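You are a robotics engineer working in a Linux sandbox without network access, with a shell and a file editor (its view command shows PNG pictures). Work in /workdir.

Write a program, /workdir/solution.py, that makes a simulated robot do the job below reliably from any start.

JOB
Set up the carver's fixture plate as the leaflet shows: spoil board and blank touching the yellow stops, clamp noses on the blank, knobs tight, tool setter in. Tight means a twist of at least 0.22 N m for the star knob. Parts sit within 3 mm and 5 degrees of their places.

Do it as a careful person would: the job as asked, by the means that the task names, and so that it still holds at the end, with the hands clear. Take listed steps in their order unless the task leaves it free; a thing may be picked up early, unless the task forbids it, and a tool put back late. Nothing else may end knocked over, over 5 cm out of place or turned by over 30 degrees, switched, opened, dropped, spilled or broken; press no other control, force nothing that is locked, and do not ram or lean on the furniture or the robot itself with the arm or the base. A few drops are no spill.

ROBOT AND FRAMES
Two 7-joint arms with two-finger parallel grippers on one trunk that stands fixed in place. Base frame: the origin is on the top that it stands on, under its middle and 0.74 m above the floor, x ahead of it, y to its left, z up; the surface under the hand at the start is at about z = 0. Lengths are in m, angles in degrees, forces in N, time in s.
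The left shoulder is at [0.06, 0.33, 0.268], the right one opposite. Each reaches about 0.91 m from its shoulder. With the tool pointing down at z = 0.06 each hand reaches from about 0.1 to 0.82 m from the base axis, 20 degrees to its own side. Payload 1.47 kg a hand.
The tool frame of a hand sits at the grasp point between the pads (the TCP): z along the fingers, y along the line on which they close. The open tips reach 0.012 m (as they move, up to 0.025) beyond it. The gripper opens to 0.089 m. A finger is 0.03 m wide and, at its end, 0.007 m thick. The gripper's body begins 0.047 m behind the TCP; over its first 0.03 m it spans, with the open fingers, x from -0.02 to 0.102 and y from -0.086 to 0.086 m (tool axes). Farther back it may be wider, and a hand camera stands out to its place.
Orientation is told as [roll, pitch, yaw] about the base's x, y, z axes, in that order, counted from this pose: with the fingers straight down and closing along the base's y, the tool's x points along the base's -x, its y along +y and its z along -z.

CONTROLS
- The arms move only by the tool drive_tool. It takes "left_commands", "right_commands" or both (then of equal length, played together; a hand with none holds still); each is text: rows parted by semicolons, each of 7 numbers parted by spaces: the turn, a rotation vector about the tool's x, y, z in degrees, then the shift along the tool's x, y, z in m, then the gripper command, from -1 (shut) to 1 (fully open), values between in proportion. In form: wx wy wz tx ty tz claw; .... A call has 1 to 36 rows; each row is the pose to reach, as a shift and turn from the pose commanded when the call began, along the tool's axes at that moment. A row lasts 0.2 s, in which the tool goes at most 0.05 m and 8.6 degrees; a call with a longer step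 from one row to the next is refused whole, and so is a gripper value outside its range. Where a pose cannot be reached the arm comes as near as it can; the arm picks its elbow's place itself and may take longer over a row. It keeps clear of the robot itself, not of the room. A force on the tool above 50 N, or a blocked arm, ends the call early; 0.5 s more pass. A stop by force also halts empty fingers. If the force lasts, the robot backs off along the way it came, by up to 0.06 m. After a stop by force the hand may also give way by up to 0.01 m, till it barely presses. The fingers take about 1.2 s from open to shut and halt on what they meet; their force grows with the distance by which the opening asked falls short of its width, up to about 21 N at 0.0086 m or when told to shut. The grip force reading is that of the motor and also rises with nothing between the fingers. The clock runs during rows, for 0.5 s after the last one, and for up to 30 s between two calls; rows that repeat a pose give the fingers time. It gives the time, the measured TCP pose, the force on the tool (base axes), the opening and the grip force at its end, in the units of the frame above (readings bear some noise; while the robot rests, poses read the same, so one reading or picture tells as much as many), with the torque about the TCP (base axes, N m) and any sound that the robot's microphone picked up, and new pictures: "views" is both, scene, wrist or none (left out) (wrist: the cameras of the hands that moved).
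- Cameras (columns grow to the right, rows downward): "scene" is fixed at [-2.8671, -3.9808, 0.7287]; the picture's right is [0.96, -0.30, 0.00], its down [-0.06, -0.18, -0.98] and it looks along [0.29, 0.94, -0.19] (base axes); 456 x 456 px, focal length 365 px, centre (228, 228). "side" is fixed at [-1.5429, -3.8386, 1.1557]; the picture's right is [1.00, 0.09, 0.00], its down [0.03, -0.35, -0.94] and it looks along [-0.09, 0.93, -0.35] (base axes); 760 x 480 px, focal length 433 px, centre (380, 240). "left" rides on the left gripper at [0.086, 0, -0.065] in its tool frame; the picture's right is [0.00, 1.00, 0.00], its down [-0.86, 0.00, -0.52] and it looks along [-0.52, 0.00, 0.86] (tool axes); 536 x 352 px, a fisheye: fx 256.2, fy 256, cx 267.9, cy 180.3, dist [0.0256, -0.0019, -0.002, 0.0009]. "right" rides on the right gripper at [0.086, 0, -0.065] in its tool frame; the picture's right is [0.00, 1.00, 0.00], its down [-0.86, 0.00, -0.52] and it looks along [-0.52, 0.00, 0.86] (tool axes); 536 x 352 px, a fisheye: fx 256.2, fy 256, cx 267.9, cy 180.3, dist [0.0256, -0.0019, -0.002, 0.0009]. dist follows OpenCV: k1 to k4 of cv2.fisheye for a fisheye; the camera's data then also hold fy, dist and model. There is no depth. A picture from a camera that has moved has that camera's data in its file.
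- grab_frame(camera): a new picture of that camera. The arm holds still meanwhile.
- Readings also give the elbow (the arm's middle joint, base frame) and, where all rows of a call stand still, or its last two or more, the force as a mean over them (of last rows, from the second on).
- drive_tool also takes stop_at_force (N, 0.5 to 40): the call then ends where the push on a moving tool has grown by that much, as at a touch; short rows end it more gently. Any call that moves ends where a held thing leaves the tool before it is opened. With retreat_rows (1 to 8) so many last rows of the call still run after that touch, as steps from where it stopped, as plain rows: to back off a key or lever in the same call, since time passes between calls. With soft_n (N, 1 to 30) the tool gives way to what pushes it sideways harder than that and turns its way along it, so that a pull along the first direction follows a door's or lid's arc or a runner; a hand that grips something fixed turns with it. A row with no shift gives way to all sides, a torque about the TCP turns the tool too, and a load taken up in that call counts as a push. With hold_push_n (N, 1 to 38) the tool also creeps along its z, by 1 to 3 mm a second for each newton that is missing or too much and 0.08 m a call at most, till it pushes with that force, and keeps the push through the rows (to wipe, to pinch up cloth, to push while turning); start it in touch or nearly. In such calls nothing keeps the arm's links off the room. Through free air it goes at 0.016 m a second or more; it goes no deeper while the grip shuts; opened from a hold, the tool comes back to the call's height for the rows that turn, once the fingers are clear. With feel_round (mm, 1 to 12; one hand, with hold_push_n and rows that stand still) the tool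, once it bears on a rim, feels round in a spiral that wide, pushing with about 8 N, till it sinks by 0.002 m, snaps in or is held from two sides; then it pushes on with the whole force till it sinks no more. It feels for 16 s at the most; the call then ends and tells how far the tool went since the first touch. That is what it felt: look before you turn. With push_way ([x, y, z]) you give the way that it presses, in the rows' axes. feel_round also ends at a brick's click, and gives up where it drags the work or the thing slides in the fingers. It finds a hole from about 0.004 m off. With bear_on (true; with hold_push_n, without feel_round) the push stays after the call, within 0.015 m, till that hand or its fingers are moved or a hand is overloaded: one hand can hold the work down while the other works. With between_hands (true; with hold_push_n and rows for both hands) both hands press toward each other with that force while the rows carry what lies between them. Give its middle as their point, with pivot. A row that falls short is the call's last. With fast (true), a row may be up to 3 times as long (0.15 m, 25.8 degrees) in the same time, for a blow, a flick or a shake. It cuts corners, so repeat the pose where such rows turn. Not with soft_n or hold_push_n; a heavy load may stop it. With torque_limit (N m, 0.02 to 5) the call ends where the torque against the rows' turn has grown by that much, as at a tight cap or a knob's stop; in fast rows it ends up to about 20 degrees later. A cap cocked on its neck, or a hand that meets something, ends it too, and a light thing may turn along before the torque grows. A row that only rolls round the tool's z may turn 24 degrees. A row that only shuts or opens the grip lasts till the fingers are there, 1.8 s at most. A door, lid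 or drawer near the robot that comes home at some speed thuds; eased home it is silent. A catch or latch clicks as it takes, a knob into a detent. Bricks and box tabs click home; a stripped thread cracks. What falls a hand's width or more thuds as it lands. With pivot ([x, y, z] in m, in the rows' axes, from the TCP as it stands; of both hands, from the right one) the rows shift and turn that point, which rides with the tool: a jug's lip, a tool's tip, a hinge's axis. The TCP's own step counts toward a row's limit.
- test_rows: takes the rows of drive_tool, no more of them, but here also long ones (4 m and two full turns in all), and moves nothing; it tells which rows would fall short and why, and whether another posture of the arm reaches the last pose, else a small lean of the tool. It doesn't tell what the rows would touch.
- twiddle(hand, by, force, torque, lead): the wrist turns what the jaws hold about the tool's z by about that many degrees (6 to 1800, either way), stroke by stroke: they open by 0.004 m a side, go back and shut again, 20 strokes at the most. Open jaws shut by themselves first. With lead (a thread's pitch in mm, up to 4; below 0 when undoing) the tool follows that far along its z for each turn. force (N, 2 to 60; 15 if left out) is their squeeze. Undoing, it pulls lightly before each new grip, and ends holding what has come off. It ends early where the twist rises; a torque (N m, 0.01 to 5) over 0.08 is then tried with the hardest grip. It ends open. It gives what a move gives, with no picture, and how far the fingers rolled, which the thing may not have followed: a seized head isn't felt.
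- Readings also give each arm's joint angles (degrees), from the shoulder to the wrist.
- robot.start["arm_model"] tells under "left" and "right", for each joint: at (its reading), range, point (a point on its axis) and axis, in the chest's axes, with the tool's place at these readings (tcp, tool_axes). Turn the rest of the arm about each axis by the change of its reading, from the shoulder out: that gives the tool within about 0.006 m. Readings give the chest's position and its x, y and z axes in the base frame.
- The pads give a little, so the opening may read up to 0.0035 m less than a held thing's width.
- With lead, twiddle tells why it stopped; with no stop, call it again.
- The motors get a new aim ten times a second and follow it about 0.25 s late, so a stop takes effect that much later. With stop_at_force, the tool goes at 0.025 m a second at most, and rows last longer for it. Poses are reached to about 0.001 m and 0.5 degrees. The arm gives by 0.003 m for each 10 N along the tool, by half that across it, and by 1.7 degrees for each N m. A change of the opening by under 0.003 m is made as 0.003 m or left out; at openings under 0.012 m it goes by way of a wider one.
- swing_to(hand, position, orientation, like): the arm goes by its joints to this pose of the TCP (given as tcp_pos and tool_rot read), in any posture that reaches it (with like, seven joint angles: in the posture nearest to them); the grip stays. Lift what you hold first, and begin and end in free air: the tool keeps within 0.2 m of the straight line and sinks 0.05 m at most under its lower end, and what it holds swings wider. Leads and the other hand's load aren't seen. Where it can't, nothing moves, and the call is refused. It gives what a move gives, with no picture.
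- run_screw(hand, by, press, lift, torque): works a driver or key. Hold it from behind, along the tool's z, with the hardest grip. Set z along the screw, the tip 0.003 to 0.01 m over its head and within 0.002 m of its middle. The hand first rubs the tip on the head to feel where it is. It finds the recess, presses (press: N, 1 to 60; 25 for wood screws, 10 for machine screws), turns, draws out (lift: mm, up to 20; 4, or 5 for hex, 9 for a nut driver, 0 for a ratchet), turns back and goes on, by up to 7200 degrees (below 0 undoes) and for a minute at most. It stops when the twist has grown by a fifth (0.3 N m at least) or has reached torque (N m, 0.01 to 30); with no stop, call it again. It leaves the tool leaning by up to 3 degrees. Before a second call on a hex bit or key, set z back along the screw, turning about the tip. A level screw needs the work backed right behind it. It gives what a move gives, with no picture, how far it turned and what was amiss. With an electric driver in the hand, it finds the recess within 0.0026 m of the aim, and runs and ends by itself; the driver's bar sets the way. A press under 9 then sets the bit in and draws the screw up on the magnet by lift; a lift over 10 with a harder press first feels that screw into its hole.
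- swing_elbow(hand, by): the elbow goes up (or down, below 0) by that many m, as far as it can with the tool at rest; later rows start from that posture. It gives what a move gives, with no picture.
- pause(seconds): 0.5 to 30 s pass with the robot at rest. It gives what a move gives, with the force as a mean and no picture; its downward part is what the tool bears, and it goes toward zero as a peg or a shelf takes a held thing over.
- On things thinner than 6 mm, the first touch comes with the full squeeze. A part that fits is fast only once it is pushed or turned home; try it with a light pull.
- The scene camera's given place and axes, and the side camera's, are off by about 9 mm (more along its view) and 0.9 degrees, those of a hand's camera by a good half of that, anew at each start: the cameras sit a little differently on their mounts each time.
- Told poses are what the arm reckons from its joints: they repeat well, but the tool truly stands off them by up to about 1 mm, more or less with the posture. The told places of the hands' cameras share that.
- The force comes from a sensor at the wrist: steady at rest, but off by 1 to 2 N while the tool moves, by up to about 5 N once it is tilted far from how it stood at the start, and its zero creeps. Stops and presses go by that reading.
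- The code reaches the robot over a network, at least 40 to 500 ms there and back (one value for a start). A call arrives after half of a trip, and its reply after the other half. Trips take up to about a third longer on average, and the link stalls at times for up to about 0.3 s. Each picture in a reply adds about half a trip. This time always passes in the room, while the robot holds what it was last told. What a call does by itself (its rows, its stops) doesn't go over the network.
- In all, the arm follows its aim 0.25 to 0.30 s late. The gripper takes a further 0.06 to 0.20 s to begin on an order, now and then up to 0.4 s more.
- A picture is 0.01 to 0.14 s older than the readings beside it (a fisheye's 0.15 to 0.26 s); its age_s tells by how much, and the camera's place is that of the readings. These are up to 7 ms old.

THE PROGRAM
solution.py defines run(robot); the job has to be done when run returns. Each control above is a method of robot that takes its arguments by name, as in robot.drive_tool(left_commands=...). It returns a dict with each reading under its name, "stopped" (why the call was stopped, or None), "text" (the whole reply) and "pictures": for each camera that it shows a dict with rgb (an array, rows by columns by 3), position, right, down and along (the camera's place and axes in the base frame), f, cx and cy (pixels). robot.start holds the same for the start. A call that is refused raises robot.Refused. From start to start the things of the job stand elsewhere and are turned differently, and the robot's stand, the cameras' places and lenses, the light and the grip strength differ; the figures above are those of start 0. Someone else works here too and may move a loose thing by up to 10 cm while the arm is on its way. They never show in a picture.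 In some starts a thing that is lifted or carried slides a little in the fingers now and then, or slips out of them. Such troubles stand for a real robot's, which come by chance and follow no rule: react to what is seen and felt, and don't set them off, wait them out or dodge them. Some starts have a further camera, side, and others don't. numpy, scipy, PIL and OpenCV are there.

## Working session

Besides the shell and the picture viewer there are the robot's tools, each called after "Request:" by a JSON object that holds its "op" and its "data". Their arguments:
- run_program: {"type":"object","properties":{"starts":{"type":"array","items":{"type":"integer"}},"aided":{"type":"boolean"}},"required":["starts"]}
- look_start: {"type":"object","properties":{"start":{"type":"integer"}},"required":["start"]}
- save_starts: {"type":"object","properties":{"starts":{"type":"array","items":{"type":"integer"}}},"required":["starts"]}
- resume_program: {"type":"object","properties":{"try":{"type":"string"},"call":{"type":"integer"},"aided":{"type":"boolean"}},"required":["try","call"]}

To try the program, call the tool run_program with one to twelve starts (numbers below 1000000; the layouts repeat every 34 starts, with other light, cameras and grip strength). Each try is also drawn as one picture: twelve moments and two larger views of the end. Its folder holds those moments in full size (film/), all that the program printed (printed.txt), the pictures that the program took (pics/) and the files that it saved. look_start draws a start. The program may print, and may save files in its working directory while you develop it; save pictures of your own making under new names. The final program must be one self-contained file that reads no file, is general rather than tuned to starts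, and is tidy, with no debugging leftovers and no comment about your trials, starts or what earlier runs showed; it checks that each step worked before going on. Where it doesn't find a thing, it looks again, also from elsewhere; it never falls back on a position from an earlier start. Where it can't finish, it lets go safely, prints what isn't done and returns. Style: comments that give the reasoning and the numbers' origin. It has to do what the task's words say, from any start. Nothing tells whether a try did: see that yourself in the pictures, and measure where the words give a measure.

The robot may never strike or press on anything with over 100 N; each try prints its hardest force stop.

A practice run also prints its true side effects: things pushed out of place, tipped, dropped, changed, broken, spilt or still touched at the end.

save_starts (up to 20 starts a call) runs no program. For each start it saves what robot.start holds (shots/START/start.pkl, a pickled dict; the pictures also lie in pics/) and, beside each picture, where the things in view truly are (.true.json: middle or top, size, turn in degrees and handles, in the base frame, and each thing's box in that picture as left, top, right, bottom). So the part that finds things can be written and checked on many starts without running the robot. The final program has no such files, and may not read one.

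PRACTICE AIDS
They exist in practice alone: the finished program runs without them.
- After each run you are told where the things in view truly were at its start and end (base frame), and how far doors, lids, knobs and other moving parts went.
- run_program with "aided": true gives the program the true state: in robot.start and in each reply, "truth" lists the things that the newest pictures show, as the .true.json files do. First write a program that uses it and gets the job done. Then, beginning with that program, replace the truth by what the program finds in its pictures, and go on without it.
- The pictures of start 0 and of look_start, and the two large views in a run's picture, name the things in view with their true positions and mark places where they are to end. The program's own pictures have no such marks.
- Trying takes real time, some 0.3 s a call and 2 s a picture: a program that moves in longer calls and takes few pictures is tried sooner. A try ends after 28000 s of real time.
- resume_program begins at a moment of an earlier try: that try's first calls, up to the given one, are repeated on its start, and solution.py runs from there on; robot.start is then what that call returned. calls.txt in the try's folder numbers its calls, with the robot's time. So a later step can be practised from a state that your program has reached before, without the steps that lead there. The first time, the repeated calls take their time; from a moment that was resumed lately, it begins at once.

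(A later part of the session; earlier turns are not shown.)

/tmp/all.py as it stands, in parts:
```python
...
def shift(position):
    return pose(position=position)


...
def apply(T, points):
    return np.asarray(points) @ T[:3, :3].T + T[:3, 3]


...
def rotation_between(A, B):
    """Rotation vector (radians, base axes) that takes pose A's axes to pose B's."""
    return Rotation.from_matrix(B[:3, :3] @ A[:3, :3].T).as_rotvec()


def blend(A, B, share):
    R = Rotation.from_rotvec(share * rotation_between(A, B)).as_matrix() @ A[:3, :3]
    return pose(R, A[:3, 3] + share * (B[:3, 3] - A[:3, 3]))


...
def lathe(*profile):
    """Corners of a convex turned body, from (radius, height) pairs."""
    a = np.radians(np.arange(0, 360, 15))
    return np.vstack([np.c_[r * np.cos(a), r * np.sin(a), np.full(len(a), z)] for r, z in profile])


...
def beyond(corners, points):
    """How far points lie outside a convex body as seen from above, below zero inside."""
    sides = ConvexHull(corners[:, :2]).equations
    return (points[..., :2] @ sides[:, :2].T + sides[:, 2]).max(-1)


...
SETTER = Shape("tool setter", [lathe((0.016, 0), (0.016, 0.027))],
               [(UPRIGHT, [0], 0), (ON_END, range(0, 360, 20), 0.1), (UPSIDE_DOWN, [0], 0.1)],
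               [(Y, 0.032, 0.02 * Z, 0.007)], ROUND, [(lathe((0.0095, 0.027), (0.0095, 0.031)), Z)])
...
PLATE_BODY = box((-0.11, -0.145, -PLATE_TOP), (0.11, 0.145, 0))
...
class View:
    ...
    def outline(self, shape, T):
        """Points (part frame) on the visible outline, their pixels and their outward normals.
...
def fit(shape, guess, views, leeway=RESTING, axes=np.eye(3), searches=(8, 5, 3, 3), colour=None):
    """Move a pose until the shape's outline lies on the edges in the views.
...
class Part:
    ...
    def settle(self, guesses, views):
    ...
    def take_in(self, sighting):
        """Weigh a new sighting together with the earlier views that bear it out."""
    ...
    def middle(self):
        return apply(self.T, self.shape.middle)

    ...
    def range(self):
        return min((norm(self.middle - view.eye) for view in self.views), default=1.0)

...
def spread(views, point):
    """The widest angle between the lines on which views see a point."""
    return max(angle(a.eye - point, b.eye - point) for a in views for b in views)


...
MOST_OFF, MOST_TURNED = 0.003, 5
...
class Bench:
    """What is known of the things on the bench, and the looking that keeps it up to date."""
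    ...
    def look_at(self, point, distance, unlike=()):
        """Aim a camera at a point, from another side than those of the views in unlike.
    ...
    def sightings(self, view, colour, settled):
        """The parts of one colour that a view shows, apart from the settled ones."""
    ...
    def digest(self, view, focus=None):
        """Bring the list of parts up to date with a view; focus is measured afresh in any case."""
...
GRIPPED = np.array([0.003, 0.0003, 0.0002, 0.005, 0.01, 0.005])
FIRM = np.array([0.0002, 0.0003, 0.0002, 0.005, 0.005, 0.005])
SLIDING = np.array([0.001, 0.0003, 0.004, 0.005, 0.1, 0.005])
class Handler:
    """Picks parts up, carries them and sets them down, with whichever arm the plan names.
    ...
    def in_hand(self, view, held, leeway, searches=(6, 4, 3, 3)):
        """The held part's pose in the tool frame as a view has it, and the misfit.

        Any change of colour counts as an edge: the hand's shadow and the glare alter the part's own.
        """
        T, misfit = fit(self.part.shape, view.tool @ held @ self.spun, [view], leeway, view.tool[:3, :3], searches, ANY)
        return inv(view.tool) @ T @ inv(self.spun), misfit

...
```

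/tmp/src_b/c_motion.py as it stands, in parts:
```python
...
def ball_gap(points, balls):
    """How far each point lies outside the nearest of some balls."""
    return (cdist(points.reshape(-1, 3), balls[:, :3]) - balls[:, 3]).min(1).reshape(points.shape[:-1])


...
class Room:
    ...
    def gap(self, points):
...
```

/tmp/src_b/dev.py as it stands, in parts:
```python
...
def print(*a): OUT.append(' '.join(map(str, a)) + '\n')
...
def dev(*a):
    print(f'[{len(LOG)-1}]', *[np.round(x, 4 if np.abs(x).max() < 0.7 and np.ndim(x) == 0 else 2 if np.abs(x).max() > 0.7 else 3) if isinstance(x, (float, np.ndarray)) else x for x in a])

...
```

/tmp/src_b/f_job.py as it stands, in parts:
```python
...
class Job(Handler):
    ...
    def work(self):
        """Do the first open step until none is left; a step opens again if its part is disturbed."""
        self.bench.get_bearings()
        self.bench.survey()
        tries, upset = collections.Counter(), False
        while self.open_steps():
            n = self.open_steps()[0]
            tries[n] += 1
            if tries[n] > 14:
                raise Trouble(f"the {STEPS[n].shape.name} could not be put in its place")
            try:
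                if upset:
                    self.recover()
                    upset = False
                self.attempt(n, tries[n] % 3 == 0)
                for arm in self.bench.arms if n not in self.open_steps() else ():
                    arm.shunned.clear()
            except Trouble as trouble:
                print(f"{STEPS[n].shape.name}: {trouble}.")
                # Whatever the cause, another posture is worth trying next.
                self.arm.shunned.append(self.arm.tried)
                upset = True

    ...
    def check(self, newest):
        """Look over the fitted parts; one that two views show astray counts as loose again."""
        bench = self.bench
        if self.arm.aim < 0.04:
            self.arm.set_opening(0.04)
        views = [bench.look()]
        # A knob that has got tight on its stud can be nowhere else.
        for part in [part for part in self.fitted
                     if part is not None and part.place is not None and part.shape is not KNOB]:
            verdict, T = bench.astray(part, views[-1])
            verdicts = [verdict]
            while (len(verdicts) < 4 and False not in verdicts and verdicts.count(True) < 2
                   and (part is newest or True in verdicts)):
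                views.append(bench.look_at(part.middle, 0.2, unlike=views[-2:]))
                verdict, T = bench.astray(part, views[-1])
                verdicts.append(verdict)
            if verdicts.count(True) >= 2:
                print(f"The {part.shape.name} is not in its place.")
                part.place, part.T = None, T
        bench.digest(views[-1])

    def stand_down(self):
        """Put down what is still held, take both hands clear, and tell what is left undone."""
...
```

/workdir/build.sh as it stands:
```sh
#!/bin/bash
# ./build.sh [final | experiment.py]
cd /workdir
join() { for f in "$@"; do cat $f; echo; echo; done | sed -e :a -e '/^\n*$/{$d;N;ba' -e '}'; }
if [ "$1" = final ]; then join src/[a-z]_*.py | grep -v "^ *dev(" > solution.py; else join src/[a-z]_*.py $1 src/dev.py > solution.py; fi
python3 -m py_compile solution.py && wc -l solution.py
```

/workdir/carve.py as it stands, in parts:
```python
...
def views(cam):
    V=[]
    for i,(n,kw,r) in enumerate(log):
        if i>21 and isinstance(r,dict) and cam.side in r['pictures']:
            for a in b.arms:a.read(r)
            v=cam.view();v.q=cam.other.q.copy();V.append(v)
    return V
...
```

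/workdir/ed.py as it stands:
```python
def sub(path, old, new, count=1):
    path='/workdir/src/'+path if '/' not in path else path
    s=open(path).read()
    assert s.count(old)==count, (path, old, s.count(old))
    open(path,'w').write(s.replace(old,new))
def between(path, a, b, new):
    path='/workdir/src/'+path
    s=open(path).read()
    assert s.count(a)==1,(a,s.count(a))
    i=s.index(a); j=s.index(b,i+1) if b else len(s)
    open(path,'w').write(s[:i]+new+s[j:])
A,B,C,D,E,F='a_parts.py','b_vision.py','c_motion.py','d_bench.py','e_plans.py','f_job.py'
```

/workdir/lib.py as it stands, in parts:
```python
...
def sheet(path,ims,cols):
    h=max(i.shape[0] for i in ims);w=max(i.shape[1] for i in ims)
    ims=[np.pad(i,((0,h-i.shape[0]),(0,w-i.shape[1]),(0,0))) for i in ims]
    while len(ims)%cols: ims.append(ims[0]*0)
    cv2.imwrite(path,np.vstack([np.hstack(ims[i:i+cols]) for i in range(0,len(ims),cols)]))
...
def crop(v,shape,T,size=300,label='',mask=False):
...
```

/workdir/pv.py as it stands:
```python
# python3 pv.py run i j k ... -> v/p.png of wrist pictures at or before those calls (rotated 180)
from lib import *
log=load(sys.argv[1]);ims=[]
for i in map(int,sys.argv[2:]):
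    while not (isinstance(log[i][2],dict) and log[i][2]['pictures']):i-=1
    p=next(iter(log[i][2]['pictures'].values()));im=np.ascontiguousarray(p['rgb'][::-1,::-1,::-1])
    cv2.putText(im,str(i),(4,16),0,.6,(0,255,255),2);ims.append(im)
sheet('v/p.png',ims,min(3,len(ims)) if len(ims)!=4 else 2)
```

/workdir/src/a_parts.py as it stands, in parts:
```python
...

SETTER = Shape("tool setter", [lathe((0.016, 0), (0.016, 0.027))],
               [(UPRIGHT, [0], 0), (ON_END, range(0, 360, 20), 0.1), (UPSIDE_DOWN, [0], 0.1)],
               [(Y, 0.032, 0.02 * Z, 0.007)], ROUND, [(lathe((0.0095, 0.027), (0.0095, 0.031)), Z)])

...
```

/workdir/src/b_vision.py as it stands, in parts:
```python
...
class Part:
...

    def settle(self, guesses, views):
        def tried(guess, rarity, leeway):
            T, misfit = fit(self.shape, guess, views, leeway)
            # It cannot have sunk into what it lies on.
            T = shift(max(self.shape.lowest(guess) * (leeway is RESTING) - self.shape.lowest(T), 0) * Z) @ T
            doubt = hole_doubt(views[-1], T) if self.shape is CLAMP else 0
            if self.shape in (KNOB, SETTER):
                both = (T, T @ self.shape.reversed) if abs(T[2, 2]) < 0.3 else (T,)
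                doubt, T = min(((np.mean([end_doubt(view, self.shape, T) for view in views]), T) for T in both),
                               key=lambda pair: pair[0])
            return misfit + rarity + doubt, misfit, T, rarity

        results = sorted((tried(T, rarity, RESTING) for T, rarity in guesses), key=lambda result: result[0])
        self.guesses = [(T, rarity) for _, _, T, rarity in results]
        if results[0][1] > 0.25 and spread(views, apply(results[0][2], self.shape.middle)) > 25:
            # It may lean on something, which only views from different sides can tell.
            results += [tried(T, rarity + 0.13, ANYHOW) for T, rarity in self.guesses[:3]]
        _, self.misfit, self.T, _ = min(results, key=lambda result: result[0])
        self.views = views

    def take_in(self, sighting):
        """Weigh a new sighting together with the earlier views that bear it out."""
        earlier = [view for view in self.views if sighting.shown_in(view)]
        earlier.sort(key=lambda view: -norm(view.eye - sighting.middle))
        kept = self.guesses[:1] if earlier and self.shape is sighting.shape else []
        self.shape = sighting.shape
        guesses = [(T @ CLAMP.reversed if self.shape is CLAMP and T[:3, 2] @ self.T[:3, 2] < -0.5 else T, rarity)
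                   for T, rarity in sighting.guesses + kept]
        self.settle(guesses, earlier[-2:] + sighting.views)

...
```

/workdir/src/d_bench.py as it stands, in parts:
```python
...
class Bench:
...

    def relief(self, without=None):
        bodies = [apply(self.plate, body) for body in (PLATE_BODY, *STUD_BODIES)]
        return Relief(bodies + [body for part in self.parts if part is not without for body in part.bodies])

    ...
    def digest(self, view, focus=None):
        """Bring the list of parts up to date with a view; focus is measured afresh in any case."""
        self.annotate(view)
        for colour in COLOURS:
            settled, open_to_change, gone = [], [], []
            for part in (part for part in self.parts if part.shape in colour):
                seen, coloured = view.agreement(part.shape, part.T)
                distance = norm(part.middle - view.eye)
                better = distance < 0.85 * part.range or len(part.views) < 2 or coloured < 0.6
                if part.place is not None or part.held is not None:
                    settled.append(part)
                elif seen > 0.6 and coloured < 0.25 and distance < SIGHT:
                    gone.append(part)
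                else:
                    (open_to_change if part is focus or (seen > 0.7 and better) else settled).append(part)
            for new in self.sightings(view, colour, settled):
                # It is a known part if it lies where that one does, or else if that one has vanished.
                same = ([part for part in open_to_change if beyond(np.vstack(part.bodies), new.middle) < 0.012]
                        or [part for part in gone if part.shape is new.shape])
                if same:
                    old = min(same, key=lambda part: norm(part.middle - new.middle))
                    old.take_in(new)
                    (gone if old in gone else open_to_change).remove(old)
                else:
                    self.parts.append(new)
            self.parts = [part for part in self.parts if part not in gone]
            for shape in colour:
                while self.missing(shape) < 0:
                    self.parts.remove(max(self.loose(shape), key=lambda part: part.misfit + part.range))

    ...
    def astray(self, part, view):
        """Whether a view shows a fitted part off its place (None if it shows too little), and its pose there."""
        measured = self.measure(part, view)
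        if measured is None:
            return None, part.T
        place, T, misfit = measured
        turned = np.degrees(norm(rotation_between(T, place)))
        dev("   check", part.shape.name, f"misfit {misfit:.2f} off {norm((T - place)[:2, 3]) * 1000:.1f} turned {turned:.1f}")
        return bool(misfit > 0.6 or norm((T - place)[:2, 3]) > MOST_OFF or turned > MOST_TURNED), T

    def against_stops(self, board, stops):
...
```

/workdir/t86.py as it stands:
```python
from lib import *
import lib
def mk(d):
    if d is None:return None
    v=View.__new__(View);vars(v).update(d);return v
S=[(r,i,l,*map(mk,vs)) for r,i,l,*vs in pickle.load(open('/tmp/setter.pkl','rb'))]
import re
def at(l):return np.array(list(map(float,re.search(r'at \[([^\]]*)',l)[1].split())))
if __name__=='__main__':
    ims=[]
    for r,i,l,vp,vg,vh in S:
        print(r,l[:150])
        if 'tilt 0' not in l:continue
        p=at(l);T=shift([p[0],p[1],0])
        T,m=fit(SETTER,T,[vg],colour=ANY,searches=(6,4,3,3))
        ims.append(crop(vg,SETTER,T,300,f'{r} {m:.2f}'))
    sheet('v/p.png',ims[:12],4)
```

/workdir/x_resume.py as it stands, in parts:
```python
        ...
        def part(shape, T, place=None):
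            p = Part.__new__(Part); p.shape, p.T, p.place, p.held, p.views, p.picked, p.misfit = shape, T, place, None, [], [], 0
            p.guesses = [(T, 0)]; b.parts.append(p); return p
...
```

```bash
cd /workdir; export OMP_NUM_THREADS=1; cat > e8.py <<'EOF'
from ed import *
sub(A,'''[lathe((0.016, 0), (0.016, 0.027))],''','''[lathe((0.016, 0), (0.016, 0.026))],''')
sub(A,'''[(lathe((0.0095, 0.027), (0.0095, 0.031)), Z)])''','''[(lathe((0.009, 0.026), (0.009, 0.031)), Z)])''')
sub(B,'''    def settle(self, guesses, views):''','''    def settle(self, guesses, views, may_lean=False):''')
sub(B,'''        if results[0][1] > 0.25 and spread(views, apply(results[0][2], self.shape.middle)) > 25:
            # It may lean on something, which only views from different sides can tell.
''','''        # Only views from different sides can tell that it leans on something.
        if may_lean and results[0][1] > 0.25 and spread(views, apply(results[0][2], self.shape.middle)) > 25:
''')
sub(B,'''    def take_in(self, sighting):''','''    def take_in(self, sighting, may_lean):''')
sub(B,'''earlier[-2:] + sighting.views)''','''earlier[-2:] + sighting.views, may_lean)''')
sub(D,'''                    old.take_in(new)
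''','''                    old.take_in(new, self.elbow_room(new.middle, without=old) < new.shape.radius + 0.005)
''')
sub(D,'''    def relief(self, without=None):''','''    def elbow_room(self, point, without):
        """How far a point lies from anything that a part could lean on."""
        bodies = [apply(self.plate, PLATE_BODY)] + [np.vstack(part.bodies) for part in self.parts if part is not without]
        return min(self.room.gap(point), ball_gap(point, self.uprights), *(beyond(body, point) for body in bodies))

    def relief(self, without=None):''')
EOF
python3 e8.py; grep -n "def ball_gap" -A6 src/c_motion.py; grep -n "class Room" -A32 src/c_motion.py; cat > t88.py <<'EOF'
from t86 import *
b=Bench.__new__(Bench);b.parts=[];b.plate=shift([5,5,.018])
for r,i,l,vp,vg,vh in S:
    f=b.sightings(vp,(SETTER,),[])
    print(r,i,l.split('tilt')[1][:40],[(p.middle.round(4).tolist(),round(p.lean),round(p.misfit,2)) for p in f])
EOF
python3 t88.py > /tmp/new.txt; SRC=/tmp/src_b python3 t88.py > /tmp/old.txt; paste <(cut -c1-135 /tmp/new.txt | sed 's/np.float64//g; s/open [0-9.]* //') <(sed 's/.*\[(/[(/; s/np.float64//g' /tmp/old.txt)
```

```text
45:def ball_gap(points, balls):
46-    """How far each point lies outside the nearest of some balls."""
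47-    return (cdist(points.reshape(-1, 3), balls[:, :3]) - balls[:, 3]).min(1).reshape(points.shape[:-1])
48-
49-
50-def apply_each(poses, points):
51-    return (poses[..., :3, :3] @ points[..., None])[..., 0] + poses[..., :3, 3]
59:class Room:
60-    """What the arms keep clear of. The bench stands in a corner, with walls left and ahead.
61-
62-    Until they are seen, the walls count as close and the leaflet as standing anywhere.
63-    """
64-
65-    def __init__(self):
66-        self.left, self.front = 0.48, 0.66
67-        self.leaflet = None
68-
69-    @property
70-    def floor(self):
71-        return LEAFLET_BODY[:, 2].max() + 0.01 if self.leaflet is None else CLUTTER
72-
73-    def gap(self, points):
74-        # The bench is 1.2 m wide; on the next one, nothing tall stands within 0.22 m of it.
75-        gaps = [self.left - points[..., 1], self.front - points[..., 0], points[..., 1] - self.left + 1.42]
76-        if self.leaflet is not None:
77-            local = apply(inv(self.leaflet), points)
78-            gaps.append((local @ LEAFLET_FACES[:, :3].T + LEAFLET_FACES[:, 3]).max(-1))
79-        return np.min(gaps, 0)
80-
81-
82-class Chain:
83-    """An arm's kinematics, for many postures (radians) at once."""
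84-
85-    def __init__(self, start, side):
86-        model = start["arm_model"][side]
87-        chest = pose(Rotation.from_matrix(np.transpose(start["chest axes"])).as_matrix(), start["chest position"])
88-        self.told = np.radians(model["at"])
89-        self.limits = np.radians(model["range"]) + JOINT_RESERVE * (1, -1)
90-        self.points = apply(chest, model["point"])
91-        self.axes = unit(np.array(model["axis"]) @ chest[:3, :3].T)
040_start307 609  0 at [ 0.517 -0.428  0.016]  [([0.5171, -0.4281, 0.0156], 0, (0.3))]	[([0.5178, -0.4279, 0.0155], 0, (0.43))]
040_start307 624  16 at [ 0.521 -0.444  0.019 [([0.5209, -0.4421, 0.0155], 0, (0.31)), ([0.7041, -0.6051, 0.016],	[([0.5205, -0.4456, 0.0155], 0, (0.54))]
040_start305 620  0 at [ 0.356 -0.136  0.016] [([0.3554, -0.1359, 0.0155], 0, (0.31))]	[([0.3553, -0.1359, 0.0155], 0, (0.45))]
040_start304 121  15 at [ 0.251 -0.092  0.016 [([0.251, -0.092, 0.0155], 0, (0.31))]	[([0.2512, -0.0916, 0.0155], 0, (0.44)), ([0.1042, -0.4051, 0.016], 90, (0.67)), ([0.1545, -0.4163, 0.0155], 0, (0.6))]
040_start304 670  0 at [ 0.561 -0.301  0.016] [([0.7092, -0.4077, 0.016], 90, (0.47)), ([0.5604, -0.3013, 0.0156]	[([0.707, -0.4077, 0.016], 90, (0.48)), ([0.5607, -0.3012, 0.0155], 0, (0.43)), ([0.6659, -0.408, 0.016], 90, (0.54))]
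040_start304 693  60 at [0.4   0.09  0.026] f []	040_start304 693  60 open 0.0324 at [0.4   0.09  0.026] f []
040_start304 717  0 at [ 0.38  -0.163  0.016] [([0.3803, -0.1634, 0.0155], 0, (0.3))]	[([0.3798, -0.1644, 0.0155], 0, (0.44))]
039_start303 659  0 at [ 0.315 -0.027  0.016] [([0.3151, -0.0279, 0.0155], 0, (0.29))]	[([0.3152, -0.0274, 0.0155], 0, (0.44))]
039_start302 746  0 at [0.161 0.009 0.016] fi [([0.1613, 0.0089, 0.0155], 0, (0.32))]	[([0.1614, 0.0089, 0.0155], 0, (0.43))]
039_start301 128  30 at [ 0.198 -0.312  0.019 [([0.1978, -0.3119, 0.0155], 0, (0.44))]	[([0.1978, -0.312, 0.0155], 0, (0.52))]
039_start300 638  30 at [ 0.083 -0.444  0.016] [([0.0833, -0.4431, 0.0155], 0, (0.37))]	[([0.0834, -0.4434, 0.0155], 0, (0.38))]
032_start111 456  14 at [ 0.444 -0.085  0.019 [([0.4441, -0.0856, 0.0155], 0, (0.3))]	[([0.4442, -0.0832, 0.0155], 0, (0.58))]
032_start110 514  0 at [ 0.349 -0.32   0.016] [([0.3487, -0.3204, 0.0155], 0, (0.28))]	[([0.3473, -0.3201, 0.0155], 0, (0.61))]
032_start109 402  15 at [ 0.165 -0.178  0.016 [([0.1647, -0.1778, 0.0155], 0, (0.21))]	[([0.1649, -0.1778, 0.0155], 0, (0.28))]
032_start108 376  0 at [ 0.31  -0.17   0.016] [([0.3098, -0.1701, 0.0155], 0, (0.32))]	[([0.3101, -0.169, 0.0155], 0, (0.46))]
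032_start107 413  0 at [0.485 0.01  0.016] fi [([0.4846, 0.0097, 0.0155], 0, (0.31))]	[([0.4847, 0.0096, 0.0155], 0, (0.44))]
032_start106 415  15 at [ 0.21  -0.448  0.016 [([0.2102, -0.4482, 0.0155], 0, (0.27))]	[([0.2101, -0.4481, 0.0155], 0, (0.36))]
032_start105 420  12 at [ 0.29  -0.226  0.018 [([0.2907, -0.2263, 0.0155], 0, (0.31))]	[([0.29, -0.2253, 0.0155], 0, (0.57))]
032_start103 448  0 at [ 0.516 -0.428  0.016] [([0.5168, -0.4287, 0.0155], 0, (0.31))]	[([0.5173, -0.4277, 0.0155], 0, (0.58))]
027_start5 745  0 at [0.486 0.01  0.016] fi [([0.4857, 0.0105, 0.0155], 0, (0.3))]	[([0.4859, 0.01, 0.0155], 0, (0.43))]
027_start5 762  30 at [ 0.43  -0.071  0.016] [([0.4297, -0.0713, 0.016], 90, (0.17))]	[([0.4296, -0.0713, 0.016], 90, (0.24))]
027_start5 785  0 at [ 0.26  -0.082  0.016] [([0.2602, -0.0817, 0.0155], 0, (0.29))]	[([0.2602, -0.0817, 0.0155], 0, (0.42))]
027_start16 824  15 at [ 0.188 -0.338  0.016 [([0.125, -0.713, 0.0155], 0, (0.69)), ([0.1878, -0.3375, 0.0155], 0	[([0.1251, -0.713, 0.0155], 0, (0.7)), ([0.1881, -0.3375, 0.0155], 0, (0.4))]
027_start16 838  0 at [ 0.194 -0.254  0.016] [([0.1957, -0.2553, 0.0155], 180, (0.06))]	[([0.1956, -0.2552, 0.0155], 180, (0.07))]
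027_start16 857  30 at [ 0.18  -0.437  0.016 [([0.1797, -0.4372, 0.016], 90, (0.14))]	[([0.1801, -0.4373, 0.016], 90, (0.14))]
027_start16 877  60 at [ 0.306 -0.543  0.016 [([0.302, -0.541, 0.016], 90, (0.26))]	[([0.3023, -0.5413, 0.016], 90, (0.31))]
027_start16 897  0 at [ 0.359 -0.461  0.016] [([0.3608, -0.4606, 0.0155], 180, (0.04))]	[([0.3607, -0.4607, 0.0155], 180, (0.03))]
027_start16 910  0 at [ 0.356 -0.459  0.016] [([0.3564, -0.457, 0.0155], 180, (0.11)), ([0.565, -0.7149, 0.0155],	[([0.3564, -0.4571, 0.0155], 180, (0.1)), ([0.5652, -0.7149, 0.0155], 0, (0.65))]
027_start16 939  0 at [ 0.402 -0.215  0.025] []	[([0.4082, -0.2121, 0.0155], 180, (0.65))]
026_start6 768  0 at [ 0.31  -0.169  0.016] [([0.3096, -0.1688, 0.0155], 0, (0.29))]	[([0.3099, -0.1689, 0.0155], 0, (0.43))]
026_start6 785  0 at [ 0.294 -0.172  0.016] [([0.2944, -0.1728, 0.0155], 0, (0.31))]	[([0.2942, -0.1716, 0.0155], 0, (0.55))]
026_start5 416  0 at [0.486 0.01  0.016] fi [([0.4857, 0.0104, 0.0155], 0, (0.27))]	[([0.4861, 0.0101, 0.0155], 0, (0.41))]
026_start4 716  15 at [ 0.21  -0.448  0.016 [([0.21, -0.4479, 0.0155], 0, (0.33))]	[([0.2099, -0.4479, 0.0155], 0, (0.43))]
026_start4 733  15 at [ 0.214 -0.437  0.016 [([0.214, -0.4368, 0.0155], 0, (0.27))]	[([0.2141, -0.4367, 0.0155], 0, (0.37))]
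025_start5 530  0 at [0.485 0.01  0.016] fit [([0.4855, 0.0105, 0.0155], 0, (0.31))]	[([0.4856, 0.0106, 0.0155], 0, (0.47))]
025_start5 547  0 at [0.455 0.034 0.016] fi [([0.4561, 0.0323, 0.0155], 180, (0.13))]	[([0.456, 0.0324, 0.0155], 180, (0.13))]
024_start32 474  0 at [ 0.252 -0.093  0.016]  [([0.252, -0.0927, 0.0155], 0, (0.32))]	[([0.2523, -0.0918, 0.0155], 0, (0.53))]
024_start31 486  0 at [ 0.315 -0.028  0.016] [([0.315, -0.028, 0.0155], 0, (0.26))]	[([0.3149, -0.0278, 0.0155], 0, (0.37))]
024_start30 459  0 at [0.162 0.01  0.016] fit [([0.1613, 0.0101, 0.0156], 0, (0.29))]	[([0.1608, 0.0101, 0.0155], 0, (0.47))]
024_start29 431  0 at [ 0.199 -0.311  0.016] [([0.1988, -0.3112, 0.0155], 0, (0.31))]	[([0.197, -0.3105, 0.0155], 0, (0.64))]
024_start28 426  30 at [ 0.084 -0.445  0.016 [([0.0835, -0.4449, 0.0155], 0, (0.31))]	[([0.0836, -0.4451, 0.0155], 0, (0.32))]
```

```bash
cd /workdir; export OMP_NUM_THREADS=1; cat > t89.py <<'EOF'
from t86 import *
b=Bench.__new__(Bench);b.parts=[];b.plate=shift([5,5,.018])
h=Handler(b);h.spun=np.eye(4)
class P:shape=SETTER
h.part=P
ims=[]
for r,i,l,vp,vg,vh in S:
    f=[p for p in b.sightings(vp,(SETTER,),[]) if norm(p.middle-at(l))<0.01]
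    if not f or vh is None:continue
    exp=inv(vg.tool)@f[0].T;exp[:3,3]-=Y*apply(exp,SETTER.middle)[1]
    held,m=h.in_hand(vg,exp,GRIPPED);d0=(held-exp)[:3,3]*1000;held=blend(exp,held,.5)
    a=h.in_hand(vh,held,FIRM,(3,3))[1]
    starts=[shift([x,0,z])@held for x,z in ((0,0),(0,.003),(0,.006),(0,.01),(.003,0))]
    h2,m2=min((h.in_hand(vh,s,SLIDING) for s in starts),key=lambda r:r[1])
    print(r,i,f'grip {m:.2f}',d0.round(1),f'| before {a:.2f} after {m2:.2f}',((h2-held)[:3,3]*1000).round(1),np.degrees(rotation_between(held,h2))[1].round(1),'SLID'*int(m2<a-.12))
    ims.append(crop(vh,SETTER,vh.tool@h2,300,f'{r} {i} {a:.2f} {m2:.2f}'))
sheet('v/p.png',ims[:12],4)
EOF
python3 t89.py
```

```text
040_start307 609 grip 0.21 [-0.1  0.1  0. ] | before 0.77 after 0.35 [4.4 0.7 3.8] 13.5 SLID
040_start307 624 grip 0.14 [-1.5  0.6  0.1] | before 0.07 after 0.04 [-1.4  0.1  0.3] -1.2 
040_start305 620 grip 0.22 [-1.   0.1  0. ] | before 0.27 after 0.27 [-0.5  0.2 -0. ] -0.5 
040_start304 121 grip 0.13 [-0.9  0.2  0.1] | before 0.08 after 0.06 [-1.2  0.2  0.4] -1.7 
040_start304 717 grip 0.26 [-0.7  0.2  0.2] | before 0.13 after 0.11 [-0.8 -0.   0.4] -0.6 
039_start303 659 grip 0.22 [-0.8 -0.  -0. ] | before 0.16 after 0.16 [-0.9 -0.1  0.1] -0.8 
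039_start302 746 grip 0.26 [-0.9  0.1  0.2] | before 0.32 after 0.23 [-1.4  0.   0.8] -1.1 
039_start301 128 grip 0.52 [-1.4  0.4  0. ] | before 0.19 after 0.12 [ 0.   0.3 -0.8] -3.2 
039_start300 638 grip 0.20 [-0.  -0.1  0.1] | before 0.13 after 0.03 [-0.9  0.1  0. ] -2.8 
032_start111 456 grip 0.19 [-1.  -0.1  0.1] | before 0.14 after 0.12 [-1.3  0.1  0.7] -1.1 
032_start110 514 grip 0.21 [-0.4 -0.1 -0. ] | before 0.16 after 0.12 [-0.9 -0.   1. ] 0.2 
032_start109 402 grip 0.28 [-1.   0.1  0.1] | before 0.10 after 0.07 [-1.4 -0.2  0.7] -1.1 
032_start108 376 grip 0.32 [-0.7  0.   0.1] | before 0.33 after 0.22 [-1.9  0.3  1.6] -0.2 
032_start107 413 grip 0.26 [-0.4  0.1  0. ] | before 0.16 after 0.11 [-1.2 -0.2  1. ] -0.4 
032_start106 415 grip 0.17 [-0.6  0.1  0.1] | before 0.07 after 0.05 [-1.2  0.1  0.8] -1.0 
032_start105 420 grip 0.21 [-0.7 -0.2  0.1] | before 0.18 after 0.17 [-1.1  0.2  0.8] -0.7 
032_start103 448 grip 0.20 [-0.9  0.   0.1] | before 0.33 after 0.22 [-1.3  0.2  1.7] 1.0 
027_start5 762 grip 0.03 [-0.2  0.1  0.2] | before 0.02 after 0.01 [ 0.3  0.1 -0.2] 0.3 
027_start5 785 grip 0.28 [-0.9  0.1  0.2] | before 0.17 after 0.15 [-0.4  0.1 -0.5] -1.0 
027_start16 857 grip 0.05 [-0.9  0.  -0. ] | before 0.08 after 0.07 [-0.8  0.1  0.7] 0.3 
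027_start16 877 grip 0.17 [ 0.2  0.  -0. ] | before 0.21 after 0.08 [0.2 0.1 0.4] -3.1 SLID
027_start16 910 grip 0.11 [0.1 0.  0.1] | before 0.04 after 0.03 [-1.3  0.1  1.3] 0.4 
026_start6 785 grip 0.23 [-1.2 -0.1  0. ] | before 0.30 after 0.24 [-1.3  0.1  0.5] -0.9 
026_start5 416 grip 0.26 [-1.  0.  0.] | before 0.27 after 0.24 [-1.1  0.1  0.9] -0.1 
026_start4 733 grip 0.24 [-0.5  0.1  0.1] | before 0.07 after 0.06 [-1.2 -0.2  0.8] -1.1 
025_start5 547 grip 0.13 [-0.6  0.2  0.2] | before 0.09 after 0.07 [-1.2  0.2  1. ] 0.3 
024_start32 474 grip 0.24 [-1.1 -0.1  0.1] | before 0.42 after 0.25 [-1.6  0.1  2. ] 0.9 SLID
024_start31 486 grip 0.22 [-0.6  0.   0. ] | before 0.27 after 0.20 [-0.7  0.2  0.9] 0.2 
024_start30 459 grip 0.24 [-1.2  0.   0.1] | before 0.27 after 0.20 [-1.6  0.2  0.9] -0.4 
024_start29 431 grip 0.17 [-1.  -0.1  0.1] | before 0.21 after 0.12 [-1.3 -0.   0.7] -0.2 
024_start28 426 grip 0.27 [-0.3  0.1  0. ] | before 0.07 after 0.02 [-1.1  0.2  0.7] -2.2 
```

View /workdir/v/p.png

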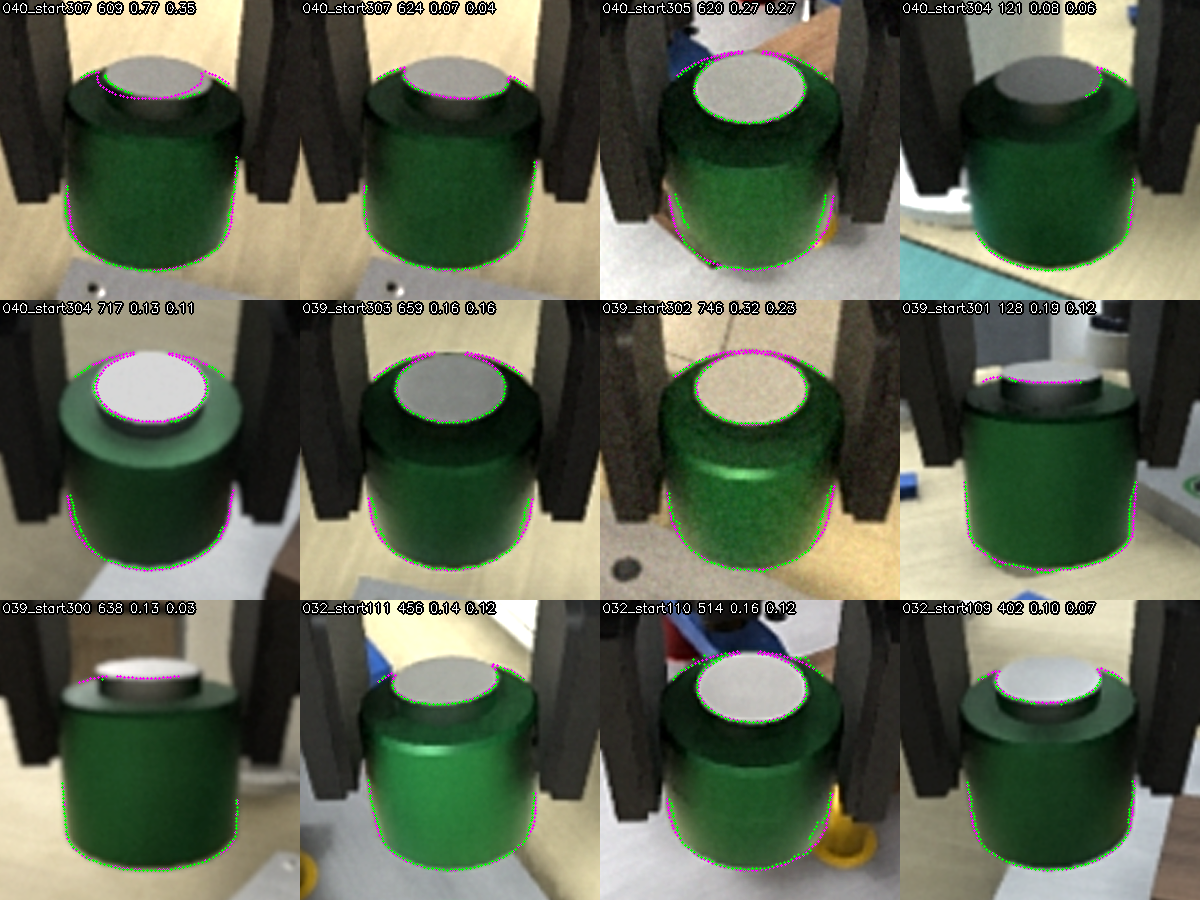

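```bash
cd /workdir; export OMP_NUM_THREADS=1; cat > t90.py <<'EOF'
from t86 import *
b=Bench.__new__(Bench);b.parts=[];b.plate=shift([5,5,.018])
h=Handler(b);h.spun=np.eye(4)
class P:shape=SETTER
h.part=P
U=[(r,l,vp,vg,vh) for r,i,l,vp,vg,vh in S[2:] if vh is not None and 'tilt 0' in l and '0.016]' in l and not (r=='027_start16' or (r=='025_start5' and i>540))]
def setp(R,r0,h1,rb,hb=0.031):
    SETTER.pieces=[lathe((R-r0,0),(R,r0),(R,h1))];SETTER.marks=[(lathe((rb,h1),(rb,hb)),Z)];SETTER.height=hb
PP=[(R,r0,h1,rb,hb) for R in (0.016,) for r0 in (1e-5,0.0008) for h1 in (0.026,0.0255) for rb in (0.009,0.0087) for hb in (0.031,0.0305)]
res={p:[] for p in PP}
for r,l,vp,vg,vh in U:
    p0=at(l);T0=shift([p0[0],p0[1],0])
    for p in PP:
        setp(*p)
        Tp,mp=fit(SETTER,T0,[vp])
        exp=inv(vg.tool)@Tp;exp[:3,3]-=Y*apply(exp,SETTER.middle)[1]
        held,m=h.in_hand(vg,exp,GRIPPED);d0=(held-exp)[:3,3]*1000;held=blend(exp,held,.5)
        a=h.in_hand(vh,held,FIRM,(3,3))[1];h2,m2=h.in_hand(vh,held,SLIDING)
        res[p].append((mp,m,d0[0],a,m2,*((h2-held)[[0,2],3]*1000),a-m2))
print(len(U))
for p in PP:print(p,np.mean(res[p],0).round(2),np.max(res[p],0)[-1].round(2))
EOF
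python3 t90.py
```

```text
15
(0.016, 1e-05, 0.026, 0.009, 0.031) [ 0.3   0.24 -0.88  0.25  0.19 -1.16  0.79  0.05] 0.15
(0.016, 1e-05, 0.026, 0.009, 0.0305) [ 0.3   0.23 -0.66  0.21  0.19 -0.62  0.46  0.03] 0.07
(0.016, 1e-05, 0.026, 0.0087, 0.031) [ 0.31  0.24 -0.66  0.22  0.19 -0.74  0.37  0.03] 0.07
(0.016, 1e-05, 0.026, 0.0087, 0.0305) [ 0.3   0.24 -0.44  0.2   0.18 -0.19 -0.01  0.02] 0.05
(0.016, 1e-05, 0.0255, 0.009, 0.031) [ 0.3   0.23 -0.88  0.23  0.19 -1.01  0.33  0.04] 0.09
(0.016, 1e-05, 0.0255, 0.009, 0.0305) [ 0.3   0.22 -0.68  0.2   0.18 -0.52  0.15  0.01] 0.06
(0.016, 1e-05, 0.0255, 0.0087, 0.031) [ 0.32  0.27 -0.6   0.23  0.2  -0.59 -0.06  0.04] 0.14
(0.016, 1e-05, 0.0255, 0.0087, 0.0305) [ 0.3   0.26 -0.47  0.21  0.19 -0.05 -0.3   0.02] 0.11
(0.016, 0.0008, 0.026, 0.009, 0.031) [ 0.3   0.21 -0.44  0.2   0.18 -0.57  0.39  0.02] 0.07
(0.016, 0.0008, 0.026, 0.009, 0.0305) [ 0.29  0.22 -0.2   0.19  0.17  0.03  0.01  0.02] 0.05
(0.016, 0.0008, 0.026, 0.0087, 0.031) [ 0.3   0.24 -0.22  0.2   0.18 -0.11 -0.07  0.02] 0.09
(0.016, 0.0008, 0.026, 0.0087, 0.0305) [ 0.29  0.25 -0.02  0.21  0.17  0.48 -0.5   0.03] 0.09
(0.016, 0.0008, 0.0255, 0.009, 0.031) [ 0.3   0.21 -0.4   0.19  0.17 -0.45 -0.03  0.02] 0.04
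(0.016, 0.0008, 0.0255, 0.009, 0.0305) [ 0.29  0.23 -0.22  0.18  0.18  0.09 -0.28  0.01] 0.04
(0.016, 0.0008, 0.0255, 0.0087, 0.031) [ 0.31  0.28 -0.09  0.21  0.18 -0.03 -0.48  0.03] 0.13
(0.016, 0.0008, 0.0255, 0.0087, 0.0305) [ 0.3   0.28 -0.06  0.22  0.17  0.61 -0.78  0.05] 0.13
```

```bash
cd /workdir; export OMP_NUM_THREADS=1; cat > e8.py <<'EOF'
from ed import *
sub(A,'''[lathe((0.016, 0), (0.016, 0.026))],''','''[lathe((0.0152, 0), (0.016, 0.0008), (0.016, 0.0255))],''')
sub(A,'''[(lathe((0.009, 0.026), (0.009, 0.031)), Z)])''','''[(lathe((0.009, 0.0255), (0.009, 0.031)), Z)])''')
EOF
python3 e8.py; grep -n -A40 "^\[670\]" runs/040_start304/dev.txt | cut -c1-170; python3 pv.py 040_start304 668 670 674 681 687 693
```

```text
171:[670] grip tool setter right tilt 0 open 0.0316 at [ 0.561 -0.301  0.016] fit [-1.15  0.01  0.15] 0.451 0.88 0.7817565 q [9, 23, -6, 121, 4, 36, -33]
172-[673] !!! heard thud
173-tool setter: the right arm was stopped on its way: stopped (right hand): the held thing left the tool; the commanded pose is now the measured one.
174-[693] grip tool setter left tilt 60 open 0.0324 at [0.4   0.09  0.026] fit [ 0. -0.  0.] 1.0 0.0 0.0 q [99, 53, -48, 106, -8, 75, 131]
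175-[698] in hand [-3.15  0.33 -0.83] -20.57 0.79 0.2641 SLID
176-[700] in hand [-1.1   0.03  1.57] 0.2164 0.3936 0.2969 
177-[717] grip tool setter left tilt 0 open 0.0316 at [ 0.38  -0.163  0.016] fit [-0.411  0.305  0.196] 0.428 0.87 0.80971026 q [52, 37, 6, 99, -5, 45, 101]
178-[721] in hand [-1.25 -0.1   1.57] 3.43 0.2239 0.1564 
179-[721] plate [ 0.203  0.484 -0.169]
180-[724] insert [0. 0. 0.] [ 0.325 -0.323 -0.077] [1.  0.  1.3]
181-[727]    check yellow stop misfit 0.18 off 0.5 turned 0.0
182-[727]    check yellow stop misfit 0.12 off 0.5 turned 0.0
183-[727]    check blank misfit 0.19 off 1.6 turned 0.2
184-[727]    check strap clamp misfit 0.21 off 1.5 turned 0.1
185-[727]    check strap clamp misfit 0.27 off 0.7 turned 0.1
186-[727]    check tool setter misfit 0.03 off 0.3 turned 0.0
187-The fixture is set up.
188-calls 729 cpu 96
```

View /workdir/v/p.png

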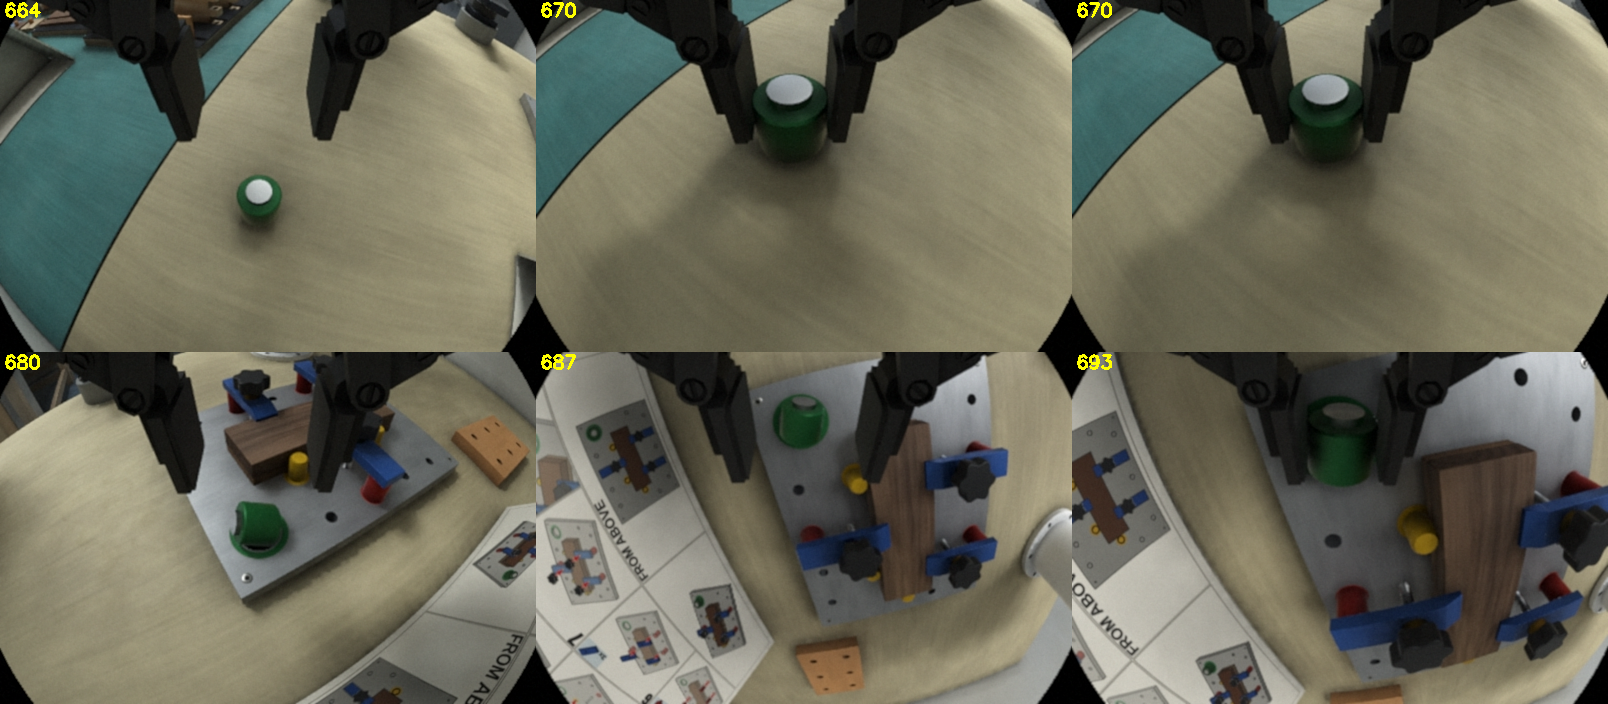

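```bash
cd /workdir; export OMP_NUM_THREADS=1; cat > e8.py <<'EOF'
from ed import *
sub(D,'''        return bool(misfit > 0.6 or norm((T - place)[:2, 3]) > MOST_OFF or turned > MOST_TURNED), T
''','''        # Cocked in its pocket, the setter may seem in place from one side, but its button has the wrong outline.
        misshapen = misfit > (0.25 if part.shape is SETTER else 0.6)
        return bool(misshapen or norm((T - place)[:2, 3]) > MOST_OFF or turned > MOST_TURNED), T
''')
between(F,'''            verdict, T = bench.astray(part, views[-1])
            verdicts = [verdict]''','''        bench.digest(views[-1])

    def stand_down''','''            verdicts = collections.Counter()
            for looks in range(5):
                if looks:
                    views.append(bench.look_at(part.middle, 0.2, unlike=views[-2:]))
                astray, T = bench.astray(part, views[-1])
                verdicts[astray] += 1
                if verdicts[True] == 2:
                    print(f"The {part.shape.name} is not in its place.")
                    part.place, part.T = None, T
                    break
                if verdicts[False] > verdicts[True] or not (verdicts[True] or part is newest):
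                    break
''')
sub(F,'''"""Look over the fitted parts; one that two views show astray counts as loose again."""''','''"""Look over the fitted parts; one counts as loose again if two views show it astray before more show it right."""''')
sub(F,'''tries[n] > 14''','''tries[n] > 20''')
EOF
python3 e8.py; ./build.sh; awk 'length>120{print FILENAME":"FNR": "length}' src/[a-z]_*.py | while read l; do echo $l; done; grep -n "def check" -A26 src/f_job.py
```

```text
2483 solution.py
src/d_bench.py:59: 121
src/d_bench.py:292: 126
src/e_plans.py:195: 121
src/f_job.py:84: 246
src/f_job.py:85: 160
src/f_job.py:110: 176
src/f_job.py:291: 145
src/f_job.py:429: 121
src/f_job.py:440: 122
439:    def check(self, newest):
440-        """Look over the fitted parts; one counts as loose again if two views show it astray before more show it right."""
441-        bench = self.bench
442-        if self.arm.aim < 0.04:
443-            self.arm.set_opening(0.04)
444-        views = [bench.look()]
445-        # A knob that has got tight on its stud can be nowhere else.
446-        for part in [part for part in self.fitted
447-                     if part is not None and part.place is not None and part.shape is not KNOB]:
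448-            verdicts = collections.Counter()
449-            for looks in range(5):
450-                if looks:
451-                    views.append(bench.look_at(part.middle, 0.2, unlike=views[-2:]))
452-                astray, T = bench.astray(part, views[-1])
453-                verdicts[astray] += 1
454-                if verdicts[True] == 2:
455-                    print(f"The {part.shape.name} is not in its place.")
456-                    part.place, part.T = None, T
457-                    break
458-                if verdicts[False] > verdicts[True] or not (verdicts[True] or part is newest):
459-                    break
460-        bench.digest(views[-1])
461-
462-    def stand_down(self):
463-        """Put down what is still held, take both hands clear, and tell what is left undone."""
464-        for action in [self.recover] * 2 * bool(self.open_steps()) + [arm.retire for arm in self.bench.arms]:
465-            try:
```

```bash
cd /workdir; python3 - <<'EOF'
import glob,re,collections
n=collections.Counter();bad=[]
for f in sorted(glob.glob('runs/02[4-9]_*/dev.txt')+glob.glob('runs/0[34]*/dev.txt')):
    for l in open(f):
        m=re.search(r'\[(\d+)\]\s+check (.*) misfit ([\d.]+) off ([\d.]+) turned ([\d.]+)',l)
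        if m:
            nm=m[2];mf,o,t=map(float,m.groups()[2:]);n[nm]+=1
            if mf>(0.25 if 'setter' in nm else .6) or o>3 or t>5:bad.append((f.split('/')[1],m[1],nm,mf,o,t))
print(n)
for b in bad:print(*b)
EOF
```

```text
Counter({'yellow stop': 795, 'blank': 264, 'strap clamp': 259, 'red heel post': 150, 'spoil board': 29, 'tool setter': 20})
025_start6 585 strap clamp 0.39 3.1 0.6
027_start16 922 tool setter 0.77 5.5 0.0
027_start16 924 tool setter 0.79 6.0 0.0
027_start5 239 yellow stop 0.64 2.9 0.0
030_start8 156 strap clamp 1.0 0.0 0.0
030_start8 158 strap clamp 1.0 0.0 0.0
032_start103 352 strap clamp 0.18 3.2 0.4
040_start307 636 tool setter 0.4 5.5 0.0
040_start307 638 tool setter 0.4 1.2 0.0
```

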